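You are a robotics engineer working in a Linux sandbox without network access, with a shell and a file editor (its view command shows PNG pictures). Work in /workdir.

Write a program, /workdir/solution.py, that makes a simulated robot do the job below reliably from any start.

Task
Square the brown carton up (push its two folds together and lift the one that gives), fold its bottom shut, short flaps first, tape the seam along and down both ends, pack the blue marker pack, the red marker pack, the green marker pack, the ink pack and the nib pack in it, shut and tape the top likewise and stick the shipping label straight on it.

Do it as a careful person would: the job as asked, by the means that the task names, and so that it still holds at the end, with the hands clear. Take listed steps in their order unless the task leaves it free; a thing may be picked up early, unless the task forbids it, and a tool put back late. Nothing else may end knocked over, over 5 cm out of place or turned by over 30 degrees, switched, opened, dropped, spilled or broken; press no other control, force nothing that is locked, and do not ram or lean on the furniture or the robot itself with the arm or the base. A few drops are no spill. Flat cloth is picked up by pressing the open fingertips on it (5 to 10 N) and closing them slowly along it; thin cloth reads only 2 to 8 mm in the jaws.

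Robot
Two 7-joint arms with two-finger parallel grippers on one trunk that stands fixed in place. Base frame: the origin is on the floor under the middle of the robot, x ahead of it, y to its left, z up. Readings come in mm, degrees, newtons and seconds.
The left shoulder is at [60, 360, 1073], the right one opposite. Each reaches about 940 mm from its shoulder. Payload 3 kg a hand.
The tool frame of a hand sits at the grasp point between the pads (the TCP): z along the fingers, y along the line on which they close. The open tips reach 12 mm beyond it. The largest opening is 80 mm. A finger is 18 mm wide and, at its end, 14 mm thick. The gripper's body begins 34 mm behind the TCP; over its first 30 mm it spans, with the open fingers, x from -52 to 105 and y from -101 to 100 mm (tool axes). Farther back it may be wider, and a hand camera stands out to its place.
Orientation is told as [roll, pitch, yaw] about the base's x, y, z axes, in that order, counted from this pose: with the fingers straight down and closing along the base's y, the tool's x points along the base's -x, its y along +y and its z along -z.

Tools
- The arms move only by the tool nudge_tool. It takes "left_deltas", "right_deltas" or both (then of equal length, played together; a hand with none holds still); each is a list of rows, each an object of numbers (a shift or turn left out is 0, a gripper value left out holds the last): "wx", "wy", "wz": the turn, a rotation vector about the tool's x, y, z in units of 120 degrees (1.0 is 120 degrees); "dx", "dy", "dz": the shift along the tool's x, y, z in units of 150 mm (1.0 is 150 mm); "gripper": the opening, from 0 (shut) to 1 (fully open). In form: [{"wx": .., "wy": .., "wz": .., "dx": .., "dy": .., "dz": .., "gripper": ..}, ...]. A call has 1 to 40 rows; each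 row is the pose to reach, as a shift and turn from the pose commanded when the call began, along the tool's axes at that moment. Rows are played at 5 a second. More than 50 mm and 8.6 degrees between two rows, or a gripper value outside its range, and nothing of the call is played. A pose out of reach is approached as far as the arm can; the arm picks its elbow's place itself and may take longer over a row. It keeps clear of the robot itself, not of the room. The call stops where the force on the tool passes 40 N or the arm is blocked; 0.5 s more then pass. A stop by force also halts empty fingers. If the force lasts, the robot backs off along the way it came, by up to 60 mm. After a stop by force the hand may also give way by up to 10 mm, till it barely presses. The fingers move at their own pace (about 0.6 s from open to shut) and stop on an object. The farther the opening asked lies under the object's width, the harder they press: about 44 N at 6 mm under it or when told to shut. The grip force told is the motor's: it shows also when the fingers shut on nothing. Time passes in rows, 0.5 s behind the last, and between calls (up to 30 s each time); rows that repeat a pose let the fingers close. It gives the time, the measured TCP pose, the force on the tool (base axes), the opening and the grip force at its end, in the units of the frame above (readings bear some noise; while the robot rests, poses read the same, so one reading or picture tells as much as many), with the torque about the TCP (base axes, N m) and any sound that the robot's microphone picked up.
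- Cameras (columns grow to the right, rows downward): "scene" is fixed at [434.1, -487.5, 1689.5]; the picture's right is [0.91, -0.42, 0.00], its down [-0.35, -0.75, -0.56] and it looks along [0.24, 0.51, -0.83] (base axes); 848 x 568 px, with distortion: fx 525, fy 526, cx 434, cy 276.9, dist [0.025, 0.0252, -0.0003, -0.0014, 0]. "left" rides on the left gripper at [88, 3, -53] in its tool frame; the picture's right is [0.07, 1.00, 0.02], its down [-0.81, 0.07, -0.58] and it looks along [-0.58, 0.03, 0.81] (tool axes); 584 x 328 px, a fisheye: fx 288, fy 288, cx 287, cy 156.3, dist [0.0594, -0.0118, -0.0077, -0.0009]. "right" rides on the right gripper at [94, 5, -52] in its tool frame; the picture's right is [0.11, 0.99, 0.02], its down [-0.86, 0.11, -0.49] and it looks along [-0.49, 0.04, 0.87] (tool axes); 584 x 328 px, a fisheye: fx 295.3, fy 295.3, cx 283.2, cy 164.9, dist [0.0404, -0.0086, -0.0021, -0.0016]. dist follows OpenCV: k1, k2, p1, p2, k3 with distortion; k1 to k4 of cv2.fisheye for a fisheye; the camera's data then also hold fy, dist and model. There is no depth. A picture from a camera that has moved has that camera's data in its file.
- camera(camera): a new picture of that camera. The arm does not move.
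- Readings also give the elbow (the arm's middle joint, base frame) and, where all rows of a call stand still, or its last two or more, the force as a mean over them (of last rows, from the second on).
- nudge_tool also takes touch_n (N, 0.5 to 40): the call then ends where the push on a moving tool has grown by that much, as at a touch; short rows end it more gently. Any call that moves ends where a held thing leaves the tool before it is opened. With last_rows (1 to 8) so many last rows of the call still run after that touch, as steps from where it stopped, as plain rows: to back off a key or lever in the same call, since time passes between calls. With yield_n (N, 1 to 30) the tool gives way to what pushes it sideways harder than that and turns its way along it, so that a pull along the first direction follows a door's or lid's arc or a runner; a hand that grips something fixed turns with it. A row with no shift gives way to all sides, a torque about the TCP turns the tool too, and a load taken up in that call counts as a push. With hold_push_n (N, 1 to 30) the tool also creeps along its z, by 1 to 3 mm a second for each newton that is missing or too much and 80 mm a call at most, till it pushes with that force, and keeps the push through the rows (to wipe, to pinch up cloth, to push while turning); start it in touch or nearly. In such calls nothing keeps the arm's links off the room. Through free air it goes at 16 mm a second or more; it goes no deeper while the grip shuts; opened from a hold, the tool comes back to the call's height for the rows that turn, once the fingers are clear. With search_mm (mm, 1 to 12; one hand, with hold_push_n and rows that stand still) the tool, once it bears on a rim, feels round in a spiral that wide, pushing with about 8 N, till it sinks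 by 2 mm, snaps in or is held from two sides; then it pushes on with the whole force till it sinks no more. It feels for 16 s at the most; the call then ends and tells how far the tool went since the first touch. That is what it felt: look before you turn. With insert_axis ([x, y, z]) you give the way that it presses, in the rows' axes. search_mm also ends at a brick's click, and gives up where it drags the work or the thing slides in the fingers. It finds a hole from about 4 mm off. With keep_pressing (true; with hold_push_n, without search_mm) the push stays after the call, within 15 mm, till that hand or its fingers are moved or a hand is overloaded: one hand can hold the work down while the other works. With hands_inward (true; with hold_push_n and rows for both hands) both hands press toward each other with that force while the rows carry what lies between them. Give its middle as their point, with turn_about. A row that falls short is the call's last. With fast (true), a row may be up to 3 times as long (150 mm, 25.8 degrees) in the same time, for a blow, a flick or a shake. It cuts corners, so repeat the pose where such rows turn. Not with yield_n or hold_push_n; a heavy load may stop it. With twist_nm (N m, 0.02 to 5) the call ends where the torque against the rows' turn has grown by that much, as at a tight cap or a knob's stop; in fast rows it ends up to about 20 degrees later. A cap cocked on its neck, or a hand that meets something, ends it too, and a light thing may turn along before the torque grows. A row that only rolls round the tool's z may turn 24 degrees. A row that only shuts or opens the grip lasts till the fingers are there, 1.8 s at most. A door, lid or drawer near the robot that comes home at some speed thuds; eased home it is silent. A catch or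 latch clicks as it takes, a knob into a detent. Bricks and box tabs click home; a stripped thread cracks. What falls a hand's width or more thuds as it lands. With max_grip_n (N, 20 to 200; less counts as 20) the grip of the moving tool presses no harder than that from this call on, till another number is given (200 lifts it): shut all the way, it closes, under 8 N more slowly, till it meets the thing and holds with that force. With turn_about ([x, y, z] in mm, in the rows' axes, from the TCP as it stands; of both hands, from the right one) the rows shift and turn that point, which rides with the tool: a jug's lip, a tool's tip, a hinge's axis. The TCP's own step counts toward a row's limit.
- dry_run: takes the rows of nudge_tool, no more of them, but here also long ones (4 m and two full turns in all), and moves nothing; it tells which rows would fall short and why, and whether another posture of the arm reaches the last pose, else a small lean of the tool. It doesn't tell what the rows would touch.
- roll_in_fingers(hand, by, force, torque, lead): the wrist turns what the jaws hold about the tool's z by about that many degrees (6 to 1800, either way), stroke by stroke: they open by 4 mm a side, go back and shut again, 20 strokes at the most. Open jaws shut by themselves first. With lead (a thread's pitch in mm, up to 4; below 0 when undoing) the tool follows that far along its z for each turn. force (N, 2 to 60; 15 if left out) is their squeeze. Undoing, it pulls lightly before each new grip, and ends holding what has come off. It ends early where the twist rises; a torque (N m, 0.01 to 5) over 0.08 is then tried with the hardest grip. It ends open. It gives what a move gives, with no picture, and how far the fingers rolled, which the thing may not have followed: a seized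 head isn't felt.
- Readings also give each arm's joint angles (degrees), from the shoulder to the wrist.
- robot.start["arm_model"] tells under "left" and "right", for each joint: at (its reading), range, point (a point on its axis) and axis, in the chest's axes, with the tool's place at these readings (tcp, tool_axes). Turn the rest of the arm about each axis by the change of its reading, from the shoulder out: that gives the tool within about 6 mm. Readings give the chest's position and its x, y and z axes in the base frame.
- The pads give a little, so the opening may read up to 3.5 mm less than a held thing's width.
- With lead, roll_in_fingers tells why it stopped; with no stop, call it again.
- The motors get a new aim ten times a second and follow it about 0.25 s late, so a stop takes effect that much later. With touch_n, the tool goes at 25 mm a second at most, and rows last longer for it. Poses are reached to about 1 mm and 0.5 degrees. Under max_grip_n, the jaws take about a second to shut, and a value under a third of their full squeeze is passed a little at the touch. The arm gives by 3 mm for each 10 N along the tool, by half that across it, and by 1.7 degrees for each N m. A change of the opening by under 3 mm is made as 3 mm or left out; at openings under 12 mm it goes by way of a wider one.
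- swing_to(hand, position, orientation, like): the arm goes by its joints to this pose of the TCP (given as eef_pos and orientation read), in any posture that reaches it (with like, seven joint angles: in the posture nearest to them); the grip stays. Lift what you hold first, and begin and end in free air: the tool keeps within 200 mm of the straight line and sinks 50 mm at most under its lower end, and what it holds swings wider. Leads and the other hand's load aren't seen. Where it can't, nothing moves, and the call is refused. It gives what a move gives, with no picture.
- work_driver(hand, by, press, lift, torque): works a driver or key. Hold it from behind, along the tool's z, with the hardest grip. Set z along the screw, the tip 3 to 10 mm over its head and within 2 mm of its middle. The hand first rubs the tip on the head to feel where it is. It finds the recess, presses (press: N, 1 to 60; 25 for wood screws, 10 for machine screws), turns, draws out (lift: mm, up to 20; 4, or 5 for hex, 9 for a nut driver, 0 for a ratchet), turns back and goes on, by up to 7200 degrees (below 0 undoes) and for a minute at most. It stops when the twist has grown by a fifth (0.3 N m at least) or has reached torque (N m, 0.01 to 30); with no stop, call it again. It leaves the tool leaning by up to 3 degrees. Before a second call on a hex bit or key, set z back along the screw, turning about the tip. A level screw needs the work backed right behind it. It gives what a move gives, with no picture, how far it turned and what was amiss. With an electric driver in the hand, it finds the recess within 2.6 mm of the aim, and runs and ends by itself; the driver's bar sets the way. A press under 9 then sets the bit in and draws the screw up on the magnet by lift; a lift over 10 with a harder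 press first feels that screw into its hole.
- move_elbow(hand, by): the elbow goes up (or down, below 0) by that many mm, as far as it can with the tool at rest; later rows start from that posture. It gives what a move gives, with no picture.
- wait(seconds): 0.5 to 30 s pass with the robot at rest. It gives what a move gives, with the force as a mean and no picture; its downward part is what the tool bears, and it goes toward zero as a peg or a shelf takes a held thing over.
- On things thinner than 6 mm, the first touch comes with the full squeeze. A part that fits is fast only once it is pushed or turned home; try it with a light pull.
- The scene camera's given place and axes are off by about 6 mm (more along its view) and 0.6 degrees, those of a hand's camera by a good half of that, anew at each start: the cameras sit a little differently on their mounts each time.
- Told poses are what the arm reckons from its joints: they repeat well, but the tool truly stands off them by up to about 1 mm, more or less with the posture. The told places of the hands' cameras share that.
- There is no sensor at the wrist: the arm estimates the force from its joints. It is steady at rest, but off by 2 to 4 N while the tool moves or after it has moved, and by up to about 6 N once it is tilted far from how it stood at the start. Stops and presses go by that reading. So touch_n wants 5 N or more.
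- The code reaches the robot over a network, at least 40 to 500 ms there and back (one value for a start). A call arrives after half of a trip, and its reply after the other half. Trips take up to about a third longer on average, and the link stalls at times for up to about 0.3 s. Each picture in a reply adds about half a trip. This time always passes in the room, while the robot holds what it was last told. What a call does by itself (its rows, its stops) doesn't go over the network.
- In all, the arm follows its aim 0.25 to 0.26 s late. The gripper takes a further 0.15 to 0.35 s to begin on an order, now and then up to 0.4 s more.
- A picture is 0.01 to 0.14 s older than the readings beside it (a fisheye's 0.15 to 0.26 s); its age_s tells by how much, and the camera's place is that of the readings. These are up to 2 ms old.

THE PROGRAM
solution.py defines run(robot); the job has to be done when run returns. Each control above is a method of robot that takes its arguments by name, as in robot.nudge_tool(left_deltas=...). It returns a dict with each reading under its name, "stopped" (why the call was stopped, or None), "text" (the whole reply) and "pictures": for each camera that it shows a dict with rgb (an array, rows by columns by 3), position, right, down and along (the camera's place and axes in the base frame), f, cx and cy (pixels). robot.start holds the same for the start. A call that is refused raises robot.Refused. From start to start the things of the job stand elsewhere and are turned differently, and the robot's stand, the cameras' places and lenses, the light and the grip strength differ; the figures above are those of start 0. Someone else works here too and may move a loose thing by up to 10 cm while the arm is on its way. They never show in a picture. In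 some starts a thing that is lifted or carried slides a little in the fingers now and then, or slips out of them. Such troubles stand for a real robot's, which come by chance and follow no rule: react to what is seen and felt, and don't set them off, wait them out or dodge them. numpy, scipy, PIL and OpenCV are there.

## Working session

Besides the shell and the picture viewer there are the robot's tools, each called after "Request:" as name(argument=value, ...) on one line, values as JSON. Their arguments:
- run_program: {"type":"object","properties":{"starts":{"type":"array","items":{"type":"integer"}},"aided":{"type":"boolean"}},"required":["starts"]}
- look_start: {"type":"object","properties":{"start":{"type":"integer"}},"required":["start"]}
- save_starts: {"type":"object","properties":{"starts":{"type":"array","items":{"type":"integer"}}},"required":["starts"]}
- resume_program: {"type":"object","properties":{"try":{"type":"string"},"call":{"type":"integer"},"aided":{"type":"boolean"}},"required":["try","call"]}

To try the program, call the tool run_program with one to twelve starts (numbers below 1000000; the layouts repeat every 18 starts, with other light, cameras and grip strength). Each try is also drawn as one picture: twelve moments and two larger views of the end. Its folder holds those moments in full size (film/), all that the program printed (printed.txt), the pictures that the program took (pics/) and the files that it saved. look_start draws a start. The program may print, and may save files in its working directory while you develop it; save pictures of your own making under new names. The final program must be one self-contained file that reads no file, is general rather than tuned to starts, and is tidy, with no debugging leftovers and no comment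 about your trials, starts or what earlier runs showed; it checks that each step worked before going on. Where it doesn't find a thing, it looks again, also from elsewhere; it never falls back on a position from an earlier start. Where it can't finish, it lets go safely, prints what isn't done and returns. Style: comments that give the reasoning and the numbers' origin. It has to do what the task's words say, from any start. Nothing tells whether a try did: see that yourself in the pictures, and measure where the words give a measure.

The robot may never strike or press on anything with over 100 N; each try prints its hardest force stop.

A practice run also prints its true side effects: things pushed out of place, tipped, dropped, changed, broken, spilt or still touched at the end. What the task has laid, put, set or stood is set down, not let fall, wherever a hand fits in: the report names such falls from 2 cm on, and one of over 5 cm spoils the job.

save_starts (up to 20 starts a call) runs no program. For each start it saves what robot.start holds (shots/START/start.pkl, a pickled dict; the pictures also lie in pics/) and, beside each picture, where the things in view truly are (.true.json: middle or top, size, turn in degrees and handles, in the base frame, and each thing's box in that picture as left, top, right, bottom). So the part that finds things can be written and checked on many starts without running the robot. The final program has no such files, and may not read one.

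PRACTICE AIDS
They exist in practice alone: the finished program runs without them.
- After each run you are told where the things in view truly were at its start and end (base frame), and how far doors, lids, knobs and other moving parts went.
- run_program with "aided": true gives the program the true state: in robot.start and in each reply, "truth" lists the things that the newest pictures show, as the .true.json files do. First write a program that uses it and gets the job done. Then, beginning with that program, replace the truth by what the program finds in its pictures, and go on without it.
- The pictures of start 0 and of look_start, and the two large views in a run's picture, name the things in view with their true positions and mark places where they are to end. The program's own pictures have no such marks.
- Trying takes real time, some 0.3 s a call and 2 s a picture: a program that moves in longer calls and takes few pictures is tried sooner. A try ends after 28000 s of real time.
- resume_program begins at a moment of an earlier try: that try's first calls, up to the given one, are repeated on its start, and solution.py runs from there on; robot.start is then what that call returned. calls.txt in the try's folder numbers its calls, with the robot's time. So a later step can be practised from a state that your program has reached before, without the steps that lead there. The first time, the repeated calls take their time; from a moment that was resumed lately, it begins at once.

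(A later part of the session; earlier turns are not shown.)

```bash
cd /workdir && sed -n 1,420p dev/src/50_job.py
```

```text
# ------------------------------------------------------------------------------------- the job

# The seam's headings. Across the table, each hand has one end of the carton to itself. For taping
# it points at the robot, as the right wrist can hold the gun upright only from the side.
ACROSS, ALONG = -90, -15


class Job:
    def __init__(self, robot):
        self.arms = Arms(robot)
        self.eyes = Eyes(robot, self.arms)
        self.table = 740.0  # a usual table, good enough to aim the first pictures; then seen and felt
        self.edge = None
        self.scale = 1.0    # of the packs
        self.where = {}     # poses of the loose things on the table
        self.box = None     # the carton's pose
        self.hinge = None   # the height of its upper long flaps' hinges, once it stands
        self.gun_home = []  # where the gun lay, if it had to be slid aside
        self.tallest = 80   # the height of the tallest thing on the table

    def steps(self):
        def shutting(side):
            return [(f'folding the short {side} flaps', self.fold_shorts), (f'folding the long {side} flaps', self.fold_longs),
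                    (f'turning the {side} seam to the robot', self.turn_box), (f'taping the {side}', self.tape_seam)]

        return [('looking the table over', self.survey), ('squaring the carton up', self.square_up),
                ('standing the carton up', self.stand_up), *shutting('bottom'), ('tipping the carton', self.tumble),
                ('standing the carton on its bottom', self.stand_upright), ('folding the long top flaps out', self.fold_out),
                *((f'packing the {name}', lambda name=name: self.pack(name)) for name in PACKS), *shutting('top'),
                ('sliding the tape gun to where it lay', self.return_gun), ('laying the label on', self.lay_label),
                ('pressing the label down', self.press_label), ('taking the hands away', lambda: self.rest(*SIDE))]

    def work(self):
        steps = self.steps()
        while steps and any(self.attempt(*steps[0]) for _ in range(3)):
            del steps[0]
        if steps:
            print('not done:', ', '.join(name for name, _ in steps))

    def attempt(self, name, step):
        """Every step begins with a look and ends with a check, so it can simply be tried again."""
        try:
            step()
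            return True
        except (Setback, self.arms.robot.Refused) as trouble:
            print(f'{name}: {trouble}')
        for hand in SIDE:
            with contextlib.suppress(Setback, self.arms.robot.Refused):
                self.back_off(hand)
        return False

    def back_off(self, hand):
        """Lowers what the hand holds until it stands on something, lets go and withdraws."""
        arms = self.arms
        if arms.holds(hand):
            with contextlib.suppress(Setback):  # the touch that ends this move is what is wanted
                arms.move({hand: at(z=self.table - place(arms.aim[hand])[2]) @ arms.aim[hand]}, step=10, touch_n=7)
        self.let_go(hand, arms.gap(hand) + 8)
        self.rest(hand)

    # -- moving

    def travel(self, goals, hang=0, **options):
        """Takes hands to their goals (pose, opening): up, across over everything, and down. There is
        room for a load that hangs this far below the fingers, and for the 50 mm that a swing may sink."""
        def raised(pose):
            return at(z=max(0, self.table + self.tallest + hang + 60 - hand_points(pose, 80)[:, 2].min())) @ pose

        arms = self.arms
        low = [hand for hand in goals if not np.allclose(raised(arms.aim[hand]), arms.aim[hand])]
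        if low:
            arms.move({hand: raised(arms.aim[hand]) for hand in low})
        # The hand whose goal is farther from the other hand goes first.
        for hand in sorted(goals, key=lambda hand: -norm(place(goals[hand][0] - arms.aim[OTHER[hand]]))):
            goal = goals[hand][0]
            start, end = arms.aim[hand], raised(goal)
            before, after = np.array(arms.reply[hand + '_joint angles']), arms.posture(hand, goal)
            if not np.allclose(start, end) and not arms.swing(hand, end, after):
                # A straight way then, turning as the joints would: the shortest turn may run into a stop.
                turns = {share: arms.tool(hand, before + share * (after - before)) for share in (0.25, 0.5, 0.75)}
                arms.move({hand: [raised(at(*place(blend(start, end, share) - turn)) @ turn) for share, turn in turns.items()] + [end]})
        arms.move({hand: [(raised(goal), gap), goal] for hand, (goal, gap) in goals.items()}, **options)

    def rest(self, *hands):
        self.travel({hand: (REST[hand], 80) for hand in hands})

    def pinch(self, hand, pose):
        self.arms.move({hand: pose}, step=10, settle=1)
        if not 0.8 < self.arms.grip(hand, 0) < 2 * CARD:
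            self.let_go(hand)
            raise Setback('the fingers missed the flap')

    def let_go(self, hand, gap=30):
        self.arms.grip(hand, gap)
        self.arms.move({hand: self.arms.aim[hand] @ at(z=-50)}, step=15)

    # -- looking

    def look(self, aims):
        """aims: for each hand its attitude, the point that its camera is to look at, and from how far."""
        self.travel({hand: (self.eyes.viewpoint(hand, *aim), 80) for hand, aim in aims.items()}, settle=3)
        return [self.eyes.shoot(hand, self.table) for hand in aims]

    def watch(self, height, hands=SIDE):
        """Looks at the carton from high on the hand's own side. The hand's heading there is the middle
        of its last joint's range, so every work pose is reached from it by the shortest turn."""
        target = place(self.box) + (0, 0, height)
        return self.look({hand: (rz(-60 * SIDE[hand]) @ ry(-height / 10) @ DOWN, target, 480) for hand in hands})

    def locate(self, views, name, around=None):
        """Finds a thing that lies on the table: anywhere on its side, or within 150 mm of a pose."""
        colour, parts, floor, ys, yaws = self.looks(name)
        xs = (430, 1080)
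        if around is not None:
            xs, ys = ((c - 270, c + 270) for c in place(around)[:2])
        guess = search(views, colour, parts, floor, xs, ys, yaws)
        (x, y, heading), match = fit(views, colour, lambda x, y, heading: placed(at(x, y, floor) @ rz(heading), parts),
                                     np.array(guess, float), np.array([5, 5, 3]))
        if match < 0.35:
            raise Setback(f'the {name} is not to be seen')
        return at(x, y, floor) @ rz(heading)

    def confirm(self, name, *hands):
        """A last look before the hand goes down, as someone may have moved the thing meanwhile."""
        views, (colour, parts, *_) = [self.eyes.shoot(hand, self.table) for hand in hands], self.looks(name)
        old = self.where.get(name, self.box)
        new, outline = self.locate(views, name, old), np.vstack(parts)
        if norm(place(new - old)) > 10 and showing(views, colour, new, outline) > showing(views, colour, old, outline) + 0.1:
            raise Setback(f'the {name} has been moved')

    def looks(self, name):
        if name == 'flat carton':
            return 'brown', FLAT, self.table, (-450, 500), range(-45, 46, 5)
        if name == 'tape gun':
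            return 'red', [HUB, HANDLE], self.table, (-650, 50), range(-70, 71, 5)
        if name == 'label':
            return 'white', [LABEL], self.table + 75, (-680, -150), range(-60, 61, 6)
        colour, size = PACKS[name]
        corners = brick(*size) * self.scale
        # The white pack's sides, in shade, are as grey as the table: only its top counts.
        return colour, [corners[1::2] if colour == 'white' else corners], self.table, (min(place(self.box)[1] - 90, 0), 700), range(0, 180, 10)

    def obstacles(self, *but):
        shapes = {'tape gun': GUN, 'label': [FEEDER, LABEL], **{name: [brick(*size) * self.scale] for name, (_, size) in PACKS.items()}}
        return [(pose, part) for name, pose in self.where.items() if name not in but for part in shapes[name]]

    def on_table(self, points):
        return apply(inv(self.edge), points)[:, 0].min()

    def survey(self):
        """Five pictures by each hand, turned well apart. They overlap on the printed packs, which
        serve to check both cameras. Each aim: heading, pitch, roll, y looked at, distance."""
        rounds = [((0, 0, 0, 300, 430), (0, 0, 0, -300, 430)),
                  ((45, 0, 0, 300, 450), (-45, 0, 0, -380, 450)),
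                  ((-90, 0, 0, 180, 450), (90, 30, 0, -350, 380)),
                  ((-90, 35, 0, 380, 350), (90, 0, 0, -50, 430)),
                  ((-20, 0, -25, 280, 420), (50, -10, 0, 200, 450))]
        views = []
        for aims in rounds:
            views += self.look({hand: (rz(heading) @ ry(pitch) @ rx(roll) @ DOWN, (750, y, self.table), distance)
                                for hand, (heading, pitch, roll, y, distance) in zip(SIDE, aims)})
        errors = mount_errors(views, self.table + 20)
        self.eyes.error = {hand: self.eyes.error[hand] @ errors[hand] for hand in SIDE}
        for view in views:
            view.pose = view.pose @ errors[view.hand]
        flat = self.locate(views, 'flat carton')
        (x, y, self.table, heading), _ = fit(views, 'brown', lambda x, y, z, heading: placed(at(x, y, z) @ rz(heading), FLAT),
                                             np.r_[place(flat), yaw(flat)], np.array([4, 4, 6, 1]))
        self.box = at(x, y, self.table) @ rz(heading)
        self.edge = near_edge(views, self.table)
        self.where = {name: self.locate(views, name) for name in (*PACKS, 'tape gun', 'label')}
        scales = [fit(views, colour, lambda x, y, k: [apply(self.where[name] @ at(x, y), brick(*size) * k)],
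                      np.array([0, 0, 1.0]), np.array([2, 2, 0.04]))[0][2] for name, (colour, size) in PACKS.items()]
        self.scale = np.median(scales)

    # -- squaring up

    def room_at_folds(self, flat):
        first, last = squaring_poses(2, -16), squaring_poses(133, 0)
        hands = np.vstack([hand_points(flat @ first['left'], 0), hand_points(flat @ first['right'], 80)])
        reach = min(spare_reach(hand, flat @ poses[hand]) for poses in (first, last) for hand in SIDE)
        return min(clearance(hands, self.obstacles()), reach, self.on_table(apply(flat, brick(110, 2 * FOLD, 0))))

    def make_room(self):
        """Slides the flat carton under the fingertips to where both hands fit beside its folds."""
        start, rim, obstacles = self.box, surface(np.vstack(FLAT)), self.obstacles()
        tight = min(clearance(apply(start, rim), obstacles), 5)

        def merit(goal):
            way = min(clearance(apply(blend(start, goal, share), rim), obstacles) for share in (0.15, 0.4, 0.7, 1))
            return (min(self.room_at_folds(goal), 16) + 2 * min(way - tight, 0)
                    - 0.02 * norm(place(goal) - place(start)) - 0.03 * abs(yaw(goal) - yaw(start)))

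        goal = max((at(x, y) @ start @ rz(turn) for x in range(-120, 41, 20) for y in range(-60, 61, 10) for turn in (-14, -7, 0, 7, 14)), key=merit)
        tips = at(-30, 0, 12) @ DOWN
        hand = max(SIDE, key=lambda hand: spare_reach(hand, start @ tips))
        self.travel({OTHER[hand]: (REST[OTHER[hand]], 80), hand: (at(z=200) @ start @ tips, 80)}, settle=3)
        self.confirm('flat carton', hand)
        self.arms.move({hand: at(z=40) @ start @ tips})
        self.arms.move({hand: at(z=10) @ start @ tips}, step=8, settle=2)
        self.arms.press(hand, DOWNWARD, 4, 20)
        self.arms.move({hand: goal @ inv(start) @ self.arms.aim[hand]}, step=8, turn=2, settle=2)
        self.arms.move({hand: at(z=150) @ goal @ tips})
        self.box = goal

    def square_up(self):
        for attempt in range(4):
            self.box = self.locate(self.watch(0), 'flat carton')
            if attempt == 3 or self.room_at_folds(self.box) > 10 - 3 * attempt:
                break
            self.make_room()
        arms = self.arms
        beside = {hand: self.box @ pose for hand, pose in squaring_poses(2, -16).items()}
        self.travel({hand: (at(z=170) @ beside[hand], 80) for hand in SIDE}, settle=3)
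        self.confirm('flat carton', *SIDE)
        arms.move({hand: (at(z=30) @ beside[hand], 80 * (hand == 'right')) for hand in SIDE}, step=25)
        arms.move(beside, step=8, settle=2)
        # The folds are only 7 mm thick, so each hand feels for the table by itself.
        felt = {}
        for hand in SIDE:
            arms.press(hand, DOWNWARD, 3, 20)
            felt[hand] = hand_points(arms.pose(hand), arms.gap(hand))[:, 2].min()
            arms.move({hand: at(z=felt[hand] - self.table) @ beside[hand]})
        flat = {hand: at(z=felt[hand] - self.table) @ self.box for hand in SIDE}
        self.table = np.mean(list(felt.values()))

        def lift(stages, hands=SIDE):
            arms.move({hand: [flat[hand] @ squaring_poses(*stage)[hand] for stage in stages] for hand in hands}, step=5, turn=3, settle=2)

        # 26 mm of overlap make about 23 N. The right fold then gives, and needs less the higher it gets.
        lift([(2, 26)])
        lift([(4, 26, 1), (8, 23, 2), (14, 15, 3.5), (22, 10, 5), (32, 8, 5)])
        lift([(angle, 7, 5) for angle in range(40, 81, 10)] + [(88, 4, 11)])
        # The walls spring back by 56 degrees, so the right hand bends them on to just short of their stop.
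        arms.move({'left': self.box @ at(0, 130, 170) @ inv(self.box) @ arms.aim['left']})
        lift([(angle, 0, np.interp(angle, (100, 120), (11, 7))) for angle in range(93, 134, 8)], ['right'])
        lift([(angle, -4, -6) for angle in range(125, 60, -10)], ['right'])
        arms.move({'right': at(0, -10, 120) @ arms.aim['right']})
        self.box = self.box @ at(0, -50, self.table - place(self.box)[2])
        self.tallest = 2 * HALF_W + CARD
        self.find_tube()

    def find_tube(self):
        """Measures where the lying carton is, and tells how steeply its walls stand."""
        shape = lambda x, y, heading, angle: [apply(slid(self.box, x, y, heading), lying_tube(angle))]
        (x, y, heading, angle), match = fit(self.watch(70), 'brown', shape, np.array([0, 0, 0, 75.0]), np.array([15, 15, 5, 10]))
        if match < 0.75 or not 60 < angle < 110:
            raise Setback('the carton does not lie open')
        self.box = slid(self.box, x, y, heading)
        return angle

    # -- standing up

    def station(self, heading, needs, keep_free=()):
        """The carton's best place: on the table, clear of the things, and with each needed
        (hand, pose on the carton) within reach. The tightest of these margins counts the most."""
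        rim, obstacles = surface(brick(2 * HALF_L, 2 * HALF_W, 20)), self.obstacles()
        hands = np.vstack([hand_points(pose, 30) for _, pose in needs])

        def merit(box):
            margins = [clearance(apply(box, rim), obstacles + list(keep_free)) - 10, self.on_table(apply(box, rim)) + 5,
                       clearance(apply(box, hands), obstacles)] + [spare_reach(hand, box @ pose) / 2 for hand, pose in needs]
            return -sum(np.exp(-margin / 12) for margin in margins)

        return max((at(x, y, self.table) @ rz(heading) for x in range(590, 701, 10) for y in range(-140, 161, 10)), key=merit)

    def folding_station(self):
        needs = [(hand, short_flap_stroke(self.hinge, -side)[-1]) for hand, side in SIDE.items()]
        return self.station(ACROSS, needs + [('right', top_pinch(self.hinge, 0)), ('left', side_pinch(self.hinge, 1, 70, 50))])

    def stand_up(self):
        """The right hand takes the upper bottom flap and stands the carton on its open top."""
        angle = self.find_tube()
        self.hinge = HINGE_BOTTOM
        self.stand(self.box @ lying_pinch(angle), top_pinch(self.hinge, 0))
        self.box = self.box @ at(-HALF_W * cos(angle))

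    def stand(self, flap, hold):
        """Takes the lying carton by the flap on top, lets it swing down and stands it across the table."""
        self.travel({'left': (REST['left'], 80), 'right': (flap @ at(z=-70), 50)})
        self.pinch('right', flap)
        self.box = self.folding_station()
        # The hand rises as it turns down, so that the carton's lowest edge stays off the table.
        self.arms.move({'right': [at(z=rise) @ flap @ rx(-turn) for turn, rise in ((0, 15), (30, 120), (60, 170), (90, 170))]
                        + [at(z=85) @ self.box @ hold]}, step=20, turn=6, settle=2)
        self.arms.move({'right': self.box @ hold}, step=10, settle=2)
        self.let_go('right')
        self.tallest, self.longs, self.shorts = self.hinge + FLAP, (0, 0), (0, 0)

    # -- flaps

    def find_box(self):
        """Measures where the carton is, and how its long flaps stand."""
        shape = lambda x, y, heading, *longs: placed(slid(self.box, x, y, heading), standing_box(self.hinge, longs, self.shorts))
        for spread in (8, 20, 30):
            (x, y, heading, *longs), match = fit(self.watch(self.hinge), 'brown', shape, np.array([0.0, 0, 0, *self.longs]),
                                                 np.array([spread, spread, spread / 2, 8, 8]))
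            self.box = slid(self.box, x, y, heading)
            if match > 0.7 and np.hypot(x, y) < 30:
                self.longs = longs
                return
        raise Setback('the carton does not stand as it should')

    def fold_shorts(self):
        """Both short flaps at once: the two pushes cancel, where one alone would slide or shear the
        carton. Going in between the long flaps, the short ones draw it fully square."""
        if self.hinge == HINGE_TOP:
            self.find_box()
        strokes = {hand: [self.box @ pose for pose in short_flap_stroke(self.hinge, -side)] for hand, side in SIDE.items()}
        self.travel({hand: (stroke[0], 0) for hand, stroke in strokes.items()})
        self.arms.move({hand: stroke[1] for hand, stroke in strokes.items()}, step=20)
        self.arms.move({hand: stroke[2:] for hand, stroke in strokes.items()}, step=7, turn=4, settle=2)
        short = max(norm(self.arms.lag(hand)) for hand in strokes)
        self.arms.move({hand: at(z=110) @ stroke[-1] for hand, stroke in strokes.items()}, step=20)
        if short > 7:
            raise Setback('a short flap jammed')
        self.shorts = (55, 55)

    def fold_longs(self):
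        """The short flaps have sprung half open and would block the long ones, so the open right
        hand holds both down until the first long flap covers them."""
        self.find_box()
        arms, box, hinge, (front, back) = self.arms, self.box, self.hinge, self.longs

        def roll(side, start, end):
            arms.move({'left': [box @ side_pinch(hinge, side, angle) for angle in np.linspace(start, end, 2 + int(abs(end - start) / 5))]}, settle=1)

        def crease(side):
            """The finger under the flap is in the way of the last 20 degrees, so the right hand takes over.
            A flap that has been bent outward springs back farther and is pressed right down."""
            last = 94 if hinge == HINGE_TOP else 87
            arms.move({'right': [at(z=55) @ box @ press_long(hinge, side, 60), box @ press_long(hinge, side, 56)]}, step=15)
            self.let_go('left', 14)
            arms.move({'right': [box @ press_long(hinge, side, angle) for angle in (70, last)]}, step=5, settle=2)
            arms.move({'right': [box @ press_long(hinge, side, 55), at(z=70) @ box @ press_long(hinge, side, 45)]}, step=12)

        back = max(back, -45)  # the wrist rolls no farther out; the jaws draw a flap up that lies lower
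        self.travel({'left': (box @ side_pinch(hinge, 1, back, 50), 36 - back / 2), 'right': (box @ hold_shorts(hinge, 25, 72, 120), 80)})
        self.pinch('left', box @ side_pinch(hinge, 1, back))
        arms.move({'right': [box @ hold_shorts(hinge, *stage) for stage in HOLD_SHORTS]}, step=7, settle=2)
        roll(1, back, 60)
        arms.move({'right': box @ hold_shorts(hinge, up=90)}, step=20)
        crease(1)
        arms.move({'left': (box @ side_pinch(hinge, -1, front, 50), 36)})
        self.pinch('left', box @ side_pinch(hinge, -1, front))
        roll(-1, front, 60)
        crease(-1)
        self.longs, self.shorts = (33, 33), (85, 85)

    def turn_box(self):
        """The right hand takes the back flap and slides the carton round for taping."""
        self.find_box()
        hold = top_pinch(self.hinge, min(self.longs[1], 36))  # leaning more, the palm would meet the front wall
        needs = [('right', roller(HALF_L + 40, self.hinge - 55, 10)), ('left', hold_top(self.hinge))]
        goal = self.station(ALONG, needs, [(self.gun_place(self.obstacles('tape gun')), GUN_ROOM), (self.where['tape gun'], GUN_ROOM)])
        self.travel({'left': (REST['left'], 80), 'right': (self.box @ hold @ at(z=-55), 36)})
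        self.pinch('right', self.box @ hold)
        self.arms.move({'right': [at(z=2) @ blend(self.box, goal, share) @ hold for share in np.linspace(0, 1, 16)] + [goal @ hold]}, step=10, settle=1)
        self.let_go('right')
        self.box = goal

    # -- taping

    def gun_place(self, obstacles):
        """Where the gun lies, if the hand has room to stand it up there; else the nearest such place."""
        start, body = self.where['tape gun'], np.vstack([surface(part) for part in GUN])
        swept = np.vstack([points for pose in GUN_RISE[::2] for points in (hand_points(pose, 56), apply(pose @ inv(GUN_GRIP), body))])

        def room(gun):
            way = min(clearance(apply(blend(start, gun, share), body), obstacles) for share in (0.3, 0.6))
            return min(clearance(apply(gun, swept), obstacles), way + 5, spare_reach('right', gun @ GUN_RISE[-1]) - 5,
                       self.on_table(apply(gun, GUN[0])) - 60)

        if room(start) > 6:
            return start
        return max((slid(start, x, y, turn) for x in range(-140, 61, 20) for y in range(-120, 121, 15) for turn in (-20, -10, 0, 10, 20)),
                   key=lambda gun: min(room(gun), 16) - 0.02 * norm(place(gun - start)) - 0.03 * abs(yaw(gun) - yaw(start)))

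    def grip_gun(self, higher=0):
        grip = self.where['tape gun'] @ at(z=higher) @ GUN_GRIP
        self.arms.move({'right': (at(z=50) @ grip, 56)})
        self.arms.move({'right': grip}, step=10, settle=1)
        if not 16 < self.arms.grip('right', 0) < 27:
            self.let_go('right', 56)
            raise Setback('the fingers missed the tape gun')

    def slide_gun(self, goal):
        """By the fingertips only, which keeps the palm higher than the label's feeder."""
        self.grip_gun(16)
        self.arms.move({'right': goal @ at(z=16) @ GUN_GRIP}, step=8, turn=3, settle=1)
        self.let_go('right', 56)
        self.where['tape gun'] = goal

    def find_gun(self):
        gun = self.where['tape gun']
        self.travel({'left': (REST['left'], 80), 'right': (gun @ at(-40, 0, 150) @ GUN_GRIP, 80)}, settle=3)
        self.where['tape gun'] = self.locate([self.eyes.shoot('right', self.table)], 'tape gun', gun)
        return self.where['tape gun']

    def take_gun(self):
        self.find_box()
        gun = self.find_gun()
        goal = self.gun_place(self.obstacles('tape gun') + [(self.box, brick(2 * HALF_L, 2 * HALF_W + 10, self.tallest))])
        if goal is not gun:
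            self.gun_home = self.gun_home or [gun]
            self.slide_gun(goal)
            gun = self.find_gun()
        self.grip_gun()
        self.arms.move({'right': [gun @ pose for pose in GUN_RISE]}, step=30, settle=1)

    def roll(self, *stops, step=4):
        """Each stop: the roller's place along the seam, its height, and the gun's lean."""
        self.arms.move({'right': [self.box @ roller(*stop) for stop in stops]}, step=step, turn=4, settle=2)

    def meet_end(self, end, height, lean):
        """Brings the roller against an end wall with 6 N and tells where that is. The force shows best
        in the torque on the hand; much more would prise the jaws open."""
        along = end * (ROLLER_AT_END + 5)
```

```bash
cd /workdir && sed -n 420,700p dev/src/50_job.py
```

```text
        along = end * (ROLLER_AT_END + 5)
        self.roll((along, height, lean), step=12)
        lever, free = (place(roller(0, 0, lean))[2]) / 1000, self.arms.torque('right')
        missing = 6
        while missing > 0.7:
            if abs(along) < ROLLER_AT_END - 26:
                raise Setback('the carton gave way to the tape gun')
            along -= end * 1.6 * min(missing, 6)
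            self.roll((along, height, lean))
            missing = 6 + end * (self.arms.torque('right') - free) @ self.box[:3, 1] / lever
        return along

    def tape(self):
        """Up the far end, along the seam and down the near end. Tape sticks where the roller bears on
        it with more than 4 N. The roller would catch on the carton's edges, so it rounds them in the air."""
        arms, box, hinge = self.arms, self.box, self.hinge
        wall, top = ROLLER_AT_END, hinge + CARD / 2 + 12
        arms.move({'right': [box @ GUN_ASIDE, box @ at(0, -170) @ roller(wall + 14, 130, 12), box @ roller(wall + 14, 130, 12)]}, step=30, turn=7)
        # The left hand shuts the long flaps and holds the carton until the tape does.
        tips = box @ at(0, FLAP * (sin(self.longs[0]) - sin(self.longs[1])) / 2)
        self.travel({'left': (tips @ straddle(hinge, 95), 80)})
        arms.move({'left': tips @ straddle(hinge, 62)}, step=12)
        arms.move({'left': [(box @ straddle(hinge, up), gap) for up, gap in ((58, 50), (43, 34), (28, 30), (13, 30))]}, step=5, settle=2)
        if arms.lag('left')[2] > 12:
            raise Setback('the long flaps did not shut')
        arms.press('left', DOWNWARD, 6, 12)
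        far = self.meet_end(1, hinge - 46, 12)
        self.roll((far, hinge - 8, 12))
        self.roll((wall, hinge - 4, 12), (wall, top, 8), (wall - 10, top + 8, 4), (100, top + 8, 0))
        arms.press('right', DOWNWARD, 3.7, 20)
        top = place(arms.aim['right'] - box @ roller(100, 0, 0))[2]
        self.roll((20, top, -5))
        arms.move({'left': [(box @ straddle(hinge, 80), 80), (box @ at(-60, 140) @ straddle(hinge, 100), 0),
                            box @ at(-80, 240, 100) @ hold_top(hinge)]}, step=20)
        self.roll((-102, top, -15))
        self.roll((-106, top + 9, -15), (-wall, top + 9, -40), (-wall - 5, top + 1, -60), step=12)
        arms.move({'left': [box @ at(0, 100, 80) @ hold_top(hinge), box @ at(z=5) @ hold_top(hinge)]})
        arms.press('left', DOWNWARD, 8, 25)
        near = self.meet_end(-1, top - 16, -60)
        self.roll((near, top - 56, -60))
        for lean in (-52, -47, -44, -41, -38, -35):  # this brings the blade to the wall
            self.roll((near, top - 50, lean))
            if cut := 'snap' in arms.reply['text']:
                break
        self.roll((-40 - wall, top - 50, lean), step=8)
        self.roll((-30 - wall, top - 20, -15), step=15)
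        if not cut:
            raise Setback('the tape was not cut')

    def put_gun(self):
        """From wherever the taping ended: up off the carton, aside, and down as it was taken up."""
        gun, now = self.where['tape gun'], self.arms.aim['right']
        self.rest('left')
        clear = at(z=max(0, self.table + self.hinge + 240 - place(now)[2])) @ now
        self.arms.move({'right': [clear, at(*-200 * self.box[:3, 1]) @ clear, self.box @ GUN_ASIDE, gun @ GUN_RISE[-1]]}, step=25, turn=7)
        self.arms.move({'right': [gun @ pose for pose in GUN_RISE[::-1]]}, step=15, settle=2)
        self.arms.grip('right', 56)
        self.arms.move({'right': gun @ at(z=100) @ GUN_GRIP})

    def return_gun(self):
        for home in self.gun_home:
            self.find_gun()
            self.slide_gun(home)

    def tape_seam(self):
        try:
            self.take_gun()
            self.tape()
        finally:
            if self.arms.holds('right'):
                self.put_gun()
        self.longs, self.shorts = (90, 90), (90, 90)
        self.find_box()
        lid = self.box @ at(z=self.hinge + CARD / 2)
        self.travel({hand: (lid @ pose, 80) for hand, pose in TAPE_VIEWS.items()}, settle=3)
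        if bare_places([self.eyes.shoot(hand, self.table) for hand in SIDE], lid):
            raise Setback('the tape has a gap')

    # -- turning over

    def tumble(self):
        """Both hands clasp the carton and lay it on its far end, its open top toward the robot."""
        def both(box, gap):
            return {hand: box @ clasp(side, gap) for hand, side in SIDE.items()}

        def turning(tilt, height):
            middle = blend(self.box @ at(-65), at(*place(self.box)) @ at(20), tilt / 90)
            return middle @ at(z=height) @ ry(tilt) @ at(65, 0, -150)

        self.travel({hand: (pose, 36) for hand, pose in both(self.box, 25).items()})
        self.arms.move(both(self.box, -6), step=5, settle=2)  # 6 mm of overlap make about 12 N
        ways = [both(turning(tilt, height), -6) for tilt, height in [(0, 230)] + [(t, 250) for t in range(15, 76, 15)] + [(90, 210)]]
        self.arms.move({hand: [way[hand] for way in ways] for hand in SIDE}, step=15, turn=6)
        lying = turning(90, HALF_L + CARD / 2 + 65)
        self.arms.move(both(lying, -6), step=5, settle=2)
        self.arms.move(both(lying, 25), step=6)
        self.box, self.hinge, self.longs, self.shorts = lying @ at(z=HINGE_BOTTOM + CARD / 2) @ ry(180), HINGE_TOP, (0, 0), (0, 0)

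    def stand_upright(self):
        self.find_box()
        self.stand(self.box @ END_PINCH, END_PINCH)

    # -- packing

    def fold_out(self):
        """The palm is wider than the carton. With the long flaps bent out, it gets 74 mm deeper."""
        self.find_box()
        far = max(SIDE, key=lambda hand: spare_reach(hand, self.box @ fold_out_stroke(1, 60)))
        sides = {hand: 1 if hand == far else -1 for hand in SIDE}

        def strokes(angles):
            return {hand: [self.box @ fold_out_stroke(side, angle) for angle in angles] for hand, side in sides.items()}

        above = {hand: at(z=45) @ way[0] for hand, way in strokes([-6]).items()}
        self.travel({OTHER[far]: (at(-130) @ above[OTHER[far]], 0)})  # there is no room to turn side by side
        self.travel({far: (above[far], 0)})
        self.arms.move(above)
        self.arms.move(strokes([-6, *range(10, 111, 20)]), step=7, settle=2)
        self.arms.move(strokes([85, 60, 42]), step=10)
        self.longs = (-54, -54)
        self.find_box()
        if max(self.longs) > -30:
            raise Setback('a long flap is still upright')

    def size(self, name):
        return np.array(PACKS[name][1]) * self.scale

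    def hindrances(self, *but):
        """What a hand at the packs has to keep off: the other things and the open carton."""
        return self.obstacles(*but) + [(self.box, brick(2 * HALF_L + 10, 2 * HALF_W, self.tallest)),
                                       (self.box, brick(2 * HALF_L, 2 * (HALF_W + FLAP), 145))]

    def best_grip(self, name, pack, shifting=False, without=None):
        """The hold with the most room, as (room in mm, pose, opening). Room is the least of: the play
        of the open jaws, the distance from other things, and what is left of reach and wrist turn."""
        hindrances, options = self.hindrances(name, without) + [(at(z=-52) @ pack, brick(999, 999, 50))], []
        outward = bearing(place(pack) - SHOULDER['left'])
        for end in (pack, pack @ rz(180)):
            wrist = 160 - abs(wrap(yaw(end) - outward - ELBOW_UP[6]))
            grips = shifting_grips(self.size(name), outward + 180 - yaw(end)) if shifting else packing_poses(name, self.scale)[:1]
            for grip, play in itertools.product(grips, (6, 4, 3, 2, 1)):
                roll = np.arcsin(abs(grip[2, 1]))  # rolled jaws see the pack wider
                pose, gap = end @ grip, (self.size(name)[1] + 24 * np.sin(roll)) / np.cos(roll) + 2 * play
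                room = min(play, clearance(hand_points(pose, gap), hindrances), spare_reach('left', pose) - 4, wrist)
                options.append((room + wrist / 400, pose, gap))
        return max(options, key=lambda option: option[0])

    def find_packs(self):
        names = [name for name in PACKS if name in self.where]
        middle = np.mean([place(self.where[name]) for name in names], axis=0)
        views = [view for heading in (-90, -20) for view in self.look({'left': (rz(heading) @ ry(10) @ DOWN, middle * (0.92, 1, 1), 360)})]
        try:
            self.where.update({name: self.locate(views, name) for name in names})
        except Setback:
            views += self.look_in() + self.watch(0, ['left'])
            self.where.update({name: self.locate(views, name) for name in names})

    def look_in(self):
        return self.look({'left': (rz(-75) @ ry(22) @ DOWN, place(self.box), 400)})

    def in_box(self, pose):
        return all(abs(place(inv(self.box) @ pose)[:2]) < (HALF_L - 20, HALF_W - 10))

    def pick(self, name, shifting=False):
        _, grip, gap = self.best_grip(name, self.where[name], shifting)
        self.travel({'left': (grip @ at(z=-110), 80)}, settle=3)
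        self.confirm(name, 'left')
        self.arms.move({'left': (grip @ at(z=-35), gap)}, step=20, settle=1)
        self.arms.move({'left': grip}, step=5, touch_n=10)
        if abs(self.arms.grip('left', 0, max_grip_n=20) - self.size(name)[1]) > 8 + 10 * shifting:
            raise Setback(f'the fingers missed the {name}')
        self.arms.move({'left': at(z=60) @ grip}, step=12)
        return grip

    def shift_pack(self, name, keep_free):
        """Sets a pack down at the nearest place where the hand can take it as packing needs."""
        start, rim = self.where[name], surface(brick(*self.size(name)))
        hindrances = self.hindrances(name) + keep_free
        grip = packing_poses(name, self.scale)[0]
        grip = max((start @ grip, start @ rz(180) @ grip), key=lambda pose: pose[1, 0])

        def merit(shift):
            points = apply(shift @ start, rim)
            room = min(clearance(points, hindrances) - 14, self.on_table(points) - 10, spare_reach('left', shift @ grip) - 15,
                       clearance(hand_points(shift @ grip, 70), hindrances))
            return min(room, 12) - 0.01 * norm(place(shift))

        shift = max((at(x, y) for x in range(-360, 121, 20) for y in range(-160, 161, 20) if place(start)[1] + y < 520), key=merit)
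        grip = self.pick(name, shifting=True)
        self.arms.move({'left': at(z=60) @ shift @ grip}, step=20)
        self.arms.move({'left': shift @ grip}, step=10, settle=1)
        self.arms.grip('left', self.arms.gap('left') + 12)
        self.where[name] = shift @ start

    def stow(self, name):
        for attempt in range(4):
            self.find_packs()
            if self.in_box(self.where[name]):
                return
            if attempt == 3 or self.best_grip(name, self.where[name])[0] > 2.5:
                break
            if self.best_grip(name, self.where[name], True)[0] > 2.5:
                self.shift_pack(name, [])
            else:
                others = [other for other in PACKS if other in self.where and other != name] or [name]
                self.shift_pack(max(others, key=lambda other: min(self.best_grip(other, self.where[other], True)[0],
                                                                  self.best_grip(name, self.where[name], True, other)[0])),
                                [(self.where[name], brick(*self.size(name) + (0, 160, 0)))])
        self.pick(name)
        berth = self.box @ packing_poses(name, self.scale)[1]
        self.travel({'left': (at(z=130) @ berth, None)}, hang=40)
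        self.arms.move({'left': at(z=25) @ berth}, step=10)
        self.arms.move({'left': at(z=12) @ berth}, step=4)
        self.arms.move({'left': berth}, step=4, settle=1)
        self.arms.grip('left', self.size(name)[1] + 4, max_grip_n=200)
        self.arms.move({'left': at(z=40) @ berth}, step=6)

    def pack(self, name):
        self.find_box()
        self.rest('right')
        self.stow(name)
        if not self.in_box(self.locate(self.look_in(), name, self.box)):
            raise Setback(f'the {name} is not in the carton')
        del self.where[name]

    # -- labelling

    def label_place(self):
        """Along the middle of one long flap, as the leaflet shows it."""
        return self.box @ at(0, -34, self.hinge)

    def take_label(self):
        views = [view for heading in (0, 90) for view in self.look({'right': (rz(heading) @ DOWN, place(self.where['label']), 320)})]
        label = self.where['label'] = self.locate(views, 'label')
        self.travel({'left': (REST['left'], 80), 'right': (label @ at(-35) @ LABEL_PINCH, 40)})
        self.arms.move({'right': label @ LABEL_PINCH}, step=5, settle=1)
        self.arms.grip('right', 0)
        self.arms.move({'right': label @ at(z=100) @ LABEL_PINCH}, step=6, settle=2)
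        if showing([self.eyes.shoot('right', self.table)], 'white', label, LABEL) > 0:
            raise Setback('the label stayed on its feeder')

    def lay_label(self):
        """The hanging end lands first; the hand draws back as it comes down, so that the label lies
        stretched. It lets go just before the palm would meet the carton's edge."""
        self.find_box()
        self.take_label()
        arms, goal = self.arms, self.label_place()
        self.travel({'right': (goal @ at(18, 0, 85) @ LABEL_PINCH, None)}, hang=40)
        arms.move({'right': [goal @ at(ahead, 0, up) @ LABEL_PINCH for ahead, up in ((15, 68), (10, 48), (5, 28), (0, 11))]}, step=4, settle=1)
        arms.grip('right', 8)
        arms.move({'right': arms.aim['right'] @ at(z=-30)}, step=3)

    def find_label(self):
        goal = self.label_place()
        (x, y, heading), match = fit(self.watch(self.hinge), 'white', lambda x, y, heading: [apply(goal @ at(x, y) @ rz(heading), LABEL)],
                                     np.zeros(3), np.array([8, 8, 4]))
        if match < 0.35:
            raise Setback('the label is not on the carton')
        return goal @ at(x, y) @ rz(heading)

    def press_label(self):
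        arms, label = self.arms, self.find_label()
        self.travel({'right': (label @ at(38, 0, 25) @ DOWN, 30)})
        for along in (38, 0, -38):
            arms.move({'right': [label @ at(along, 0, 25) @ DOWN, label @ at(along, 0, 8) @ DOWN]}, step=8, settle=2)
            arms.press('right', DOWNWARD, 5, 20)
            arms.move({'right': label @ at(along, 0, 25) @ DOWN})
        if abs(yaw(inv(self.box) @ self.find_label())) > 5:
            print('the label is not straight')


def run(robot):
    Job(robot).work()
```

```bash
cd /workdir && cat dev/src/10_geometry.py dev/src/15_models.py dev/src/20_arms.py
```

```text
"""Squares a flat carton up, shuts and tapes its bottom, packs it, shuts, tapes and labels its top.

Lengths are in mm, angles in degrees, forces in N. A pose is a 4 x 4 matrix, so that
`box @ at(0, 0, 50) @ DOWN` reads: 50 mm over the box's foot, fingers straight down.
"""
import contextlib
import itertools

import cv2
import numpy as np
from scipy.optimize import least_squares, minimize
from scipy.spatial.transform import Rotation


# ------------------------------------------------------------------------------------ geometry

def at(x=0.0, y=0.0, z=0.0):
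    pose = np.eye(4)
    pose[:3, 3] = x, y, z
    return pose


def turned(vector):
    pose = np.eye(4)
    pose[:3, :3] = cv2.Rodrigues(np.radians(np.array(vector, float)))[0]
    return pose


def rx(angle):
    return turned((angle, 0, 0))


def ry(angle):
    return turned((0, angle, 0))


def rz(angle):
    return turned((0, 0, angle))


def sin(angle):
    return np.sin(np.radians(angle))


def cos(angle):
    return np.cos(np.radians(angle))


def wrap(angle, period=360):
    return (angle + period / 2) % period - period / 2


def bearing(vector):
    return np.degrees(np.arctan2(vector[1], vector[0]))


def place(pose):
    return pose[:3, 3]


def yaw(pose):
    return bearing(pose[:, 0])


def turn_of(pose):
    return Rotation.from_matrix(pose[:3, :3]).as_rotvec(degrees=True)


def apply(pose, points):
    return np.asarray(points, float) @ pose[:3, :3].T + pose[:3, 3]


def placed(pose, parts):
    return [apply(pose, part) for part in parts]


def slid(pose, x, y, heading):
    """The pose shifted over the table and turned on the spot."""
    return at(x, y) @ at(*place(pose)) @ rz(heading) @ at(*-place(pose)) @ pose


def blend(a, b, share):
    """The pose that lies this share of the straight way, and of the shortest turn, from a to b."""
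    return at(*(place(b) - place(a)) * share) @ a @ turned(turn_of(inv(a) @ b) * share)


def block(xs, ys, zs):
    """All combinations of the given coordinates: with two of each, the corners of a block."""
    return np.array(list(itertools.product(xs, ys, zs)), float)


inv, norm = np.linalg.inv, np.linalg.norm
DOWN = ry(180)  # fingers down, closing along y, the hand's camera toward -x
DOWNWARD = np.array([0.0, 0.0, -1.0])
SIDE = {'left': 1, 'right': -1}
OTHER = {'left': 'right', 'right': 'left'}


class Setback(Exception):
    """A step did not go as planned."""


# ------------------------------------------------------------------------- sizes of the things

# The erected carton. Its frame stands on the table under its middle; x runs along the seam.
HALF_L, HALF_W, CARD, FLAP = 112.0, 77.0, 3.5, 74.0  # half length and width to the card's middle
TUBE = 251.0                                          # from flap tips to flap tips
FOLD = 185.0                                          # the flat carton, middle to either fold

# The tape gun as it lies on its side: x toward its nose, z up, origin under its middle.
HUB = np.array([(38.5 + 36 * cos(a), 10.5 + 36 * sin(a), 54) for a in range(0, 360, 15)])
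HANDLE = block((-154, -30), (-29, -5), (15, 43))
GUN = [block((-14, 91), (-42, 63), (0, 58)), block((91, 154), (-63, -10), (0, 55)), block((-154, -14), (-29, -5), (0, 43))]
GUN_ROOM = block((-190, 20), (-118, 84), (0, 300))  # what the palm sweeps as it takes the gun up

# The label's frame lies in its middle; its end toward -x sticks out of the feeder.
LABEL = block((-57, 57), (-38, 38), (0,))
FEEDER = block((-33, 87), (-60, 60), (-75, 0))

# Each pack's colour and nominal size; the true size, some percent off, is measured.
PACKS = {'blue marker pack': ('blue', (150, 53, 22)), 'red marker pack': ('red', (150, 53, 22)),
         'green marker pack': ('green', (150, 53, 22)), 'ink pack': ('yellow', (76, 43, 41)),
         'nib pack': ('white', (76, 43, 41))}


def brick(length, width, height):
    return block((-length / 2, length / 2), (-width / 2, width / 2), (0, height))


# The flat carton, its bottom flaps toward -x: the walls, the back flaps on top and the front flaps below.
FLAT = [block((-50.5, 50.5), (-FOLD, FOLD), (2, 8)), block((-TUBE / 2, TUBE / 2), (2.5 - FOLD, 35), (8, 11)),
        block((-TUBE / 2, TUBE / 2), (0, FOLD - 2.5), (CARD,)), block((-122, 122), (0, FOLD - 2.5), (9,))]


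def lying_tube(angle):
    """The carton on its front wall, its side walls raised by this angle. Origin under that wall."""
    return np.vstack([block((-TUBE / 2, TUBE / 2), np.array((-113.5, 113.5)) - k * 2 * HALF_W * cos(angle),
                            (k * (2 * HALF_W * sin(angle) + CARD),)) for k in (0, 1)])


def standing_box(hinge, longs, shorts, skew=0.0):
    """The standing carton up to the long flaps' hinges, and its upper flaps. Their angles count
    inward from upright and are given for the -y and +y, and for the -x and +x flap."""
    leaf = lambda half: block((-half, half), (-CARD / 2, CARD / 2), (0, FLAP))
    parts = [brick(2 * HALF_L + CARD, 2 * HALF_W + CARD, hinge - 2)]
    parts += [apply(at(0, s * HALF_W, hinge) @ rx(s * angle), leaf(107.5)) for s, angle in zip((-1, 1), longs)]
    parts += [apply(at(s * HALF_L, 0, hinge - CARD) @ ry(-s * angle) @ rz(90), leaf(72.5)) for s, angle in zip((-1, 1), shorts)]
    return [part + part[:, 1:2] * (sin(skew), cos(skew) - 1, 0) for part in parts]


# Height of the long flaps' hinges: upside down on its open top flaps, and upright on its shut bottom.
HINGE_BOTTOM, HINGE_TOP = 177.0, 106.0


# ---------------------------------------------------------------------------------------- arms

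SHOULDER = {hand: np.array([60, 360 * side, 1073]) for hand, side in SIDE.items()}
ELBOW_UP = [20, 30, 0, 100, 0, 60, -45]  # joint angles; the last is the middle of its range


class Arms:
    """Turns poses in the base frame into the rows of nudge_tool, and keeps the latest readings."""

    def __init__(self, robot):
        self.robot = robot
        self.reply = robot.start
        self.aim = {hand: self.pose(hand) for hand in SIDE}
        self.model, self.first = robot.start['arm_model'], dict(self.aim)

    def pose(self, hand):
        roll, pitch, heading = self.reply[hand + '_orientation']
        return at(*self.reply[hand + '_eef_pos']) @ rz(heading) @ ry(pitch) @ rx(roll) @ DOWN

    def gap(self, hand):
        return self.reply[hand + '_finger_gap']

    def holds(self, hand):
        return self.reply[hand + '_grip_force'] > 8 and self.gap(hand) > 0.8

    def torque(self, hand):
        return np.array(self.reply[hand + '_torque'], float)

    def lag(self, hand):
        """How far the hand is held off its aim. The arm is a spring, so this tells of contact
        without the drift of the force reading."""
        return place(self.pose(hand)) - place(self.aim[hand])

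    def move(self, ways, step=40, turn=8, settle=0, **options):
        """ways: for each hand a stop or a list of stops; a stop is a pose, or (pose, opening).
        Both hands pass their n-th stops together. step and turn are the most a row may take."""
        ways = {hand: way if isinstance(way, list) else [way] for hand, way in ways.items()}
        rows, last = [], {hand: self.aim[hand] for hand in ways}
        for n in range(max(map(len, ways.values()))):
            stops = {hand: way[min(n, len(way) - 1)] for hand, way in ways.items()}
            stops = {hand: s if isinstance(s, tuple) else (s, None) for hand, s in stops.items()}
            legs = [inv(last[hand]) @ pose for hand, (pose, _) in stops.items()]
            count = 1 + int(max(max(norm(place(leg)) / step, norm(turn_of(leg)) / turn) for leg in legs))
            rows += [{hand: (blend(last[hand], pose, (k + 1) / count), gap) for hand, (pose, gap) in stops.items()}
                     for k in range(count)]
            last = {hand: pose for hand, (pose, _) in stops.items()}
        rows += rows[-1:] * settle
        for first in range(0, len(rows), 40):
            self._play(rows[first:first + 40], options)

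    def _play(self, rows, options):
        deltas = {hand + '_deltas': [self._delta(hand, *row[hand]) for row in rows] for hand in rows[0]}
        self._note(self.robot.nudge_tool(**deltas, **options), {hand: pose for hand, (pose, _) in rows[-1].items()})

    def tool(self, hand, joints):
        """The hand's pose at these joint angles."""
        model, pose = self.model[hand], at()
        for point, axis, change in zip(model['point'], model['axis'], np.subtract(joints, model['at'])):
            point = np.add(point, self.reply['chest position'])
            pose = pose @ at(*point) @ turned(np.multiply(axis, change)) @ at(*-point)
        return pose @ self.first[hand]

    def posture(self, hand, pose):
        """Joint angles for this pose, with the elbow up and all joints well off their stops."""
        low, high = np.transpose(self.model[hand]['range'])

        def faults(joints):
            miss = inv(pose) @ self.tool(hand, joints)
            return np.r_[place(miss), 4 * turn_of(miss), (joints - ELBOW_UP) * (1, 1, 2, 0.5, 1, 1, 0.3) / 100,
                         2 * ((2 * joints - low - high) / (high - low)) ** 8]

        seeds = [ELBOW_UP[:4] + [twist, 60, roll] for twist, roll in ((0, -150), (0, 60), (80, -45), (-80, -45))]
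        return min((least_squares(faults, seed, ftol=1e-3, max_nfev=40) for seed in seeds), key=lambda found: found.cost).x

    def swing(self, hand, pose, joints):
        """Goes by the joints, which a straight move may leave twisted. Tells whether there was a way."""
        angles = Rotation.from_matrix((pose @ DOWN)[:3, :3]).as_euler('xyz', degrees=True)
        try:
            reply = self.robot.swing_to(hand=hand, position=place(pose).tolist(), orientation=angles.tolist(), like=joints.tolist())
        except self.robot.Refused:
            return False
        self._note(reply, {hand: pose})
        return True

    def _note(self, reply, goals):
        self.reply, text = reply, reply['text']
        why = reply['stopped'] or ('out of reach' if 'out of reach' in text else None)
        for hand, pose in goals.items():
            self.aim[hand] = self.pose(hand) if why else pose
        if why:
            raise Setback(f'the arm stopped ({why})')

    def _delta(self, hand, pose, gap):
        leg = inv(self.aim[hand]) @ pose
        delta = dict(zip(('dx', 'dy', 'dz', 'wx', 'wy', 'wz'), np.r_[place(leg) / 150, turn_of(leg) / 120].tolist()))
        if gap is not None:
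            delta['gripper'] = float(np.clip(gap / 80, 0, 1))
        return delta

    def grip(self, hand, gap, **options):
        self.move({hand: (self.aim[hand], gap)}, settle=3, **options)
        return self.gap(hand)

    def held_off(self, hand, direction):
        return -self.lag(hand) @ direction

    def press(self, hand, direction, depth, most):
        """Goes on until something holds the hand this far off its aim (about 2 N for each mm)."""
        gone = 0
        while (missing := depth - self.held_off(hand, direction)) > 0.7:
            if gone > most:
                raise Setback('found nothing to press on')
            self.move({hand: at(*direction * missing) @ self.aim[hand]}, step=4, settle=2)
            gone += missing


def spare_reach(hand, pose):
    """How much farther the arm could stretch. By the arm model the wrist lies 207 mm behind the
    TCP and 88 mm to one side, and gets no farther than 719 mm from the shoulder."""
    x, y, z = apply(inv(pose), SHOULDER[hand])
    return 719 - np.hypot(np.hypot(x, y) - 88, z + 207)


def hand_points(pose, gap):
    """Points on the fingers, the palm, the box beside it, the camera and the flange."""
    fingers = [block((-9, 0, 9), (s * gap / 2, s * (gap / 2 + thick)), (z,))
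               for s in (1, -1) for z, thick in ((12, 14), (-7, 17), (-22, 26))]
    return apply(pose, np.vstack(fingers + [
        block((-20, 20), range(-100, 101, 20), (-34, -95)), block((-52,), (-16, 16), (-44,)),
        block((75, 110), (-12, 12), (-48, -82)), block((-45, 0, 45), (-45, 0, 45), (-110, -160))]))


def clearance(points, obstacles):
    """The least distance of the points from the obstacles (pose, corners of a block); below 0 inside."""
    least = np.inf
    for pose, corners in obstacles:
        local = apply(inv(pose), points)
        out = np.maximum(corners.min(0) - local, local - corners.max(0))
        least = min(least, (norm(np.maximum(out, 0), axis=1) + np.minimum(out.max(1), 0)).min())
    return least


def surface(corners):
    """Points at most 20 mm apart on the edges of a block."""
    low, high = corners.min(0), corners.max(0)
    points = block(*(np.linspace(a, b, 2 + int((b - a) / 20)) for a, b in zip(low, high)))
    return points[((points == low) | (points == high)).sum(1) > 1]
```

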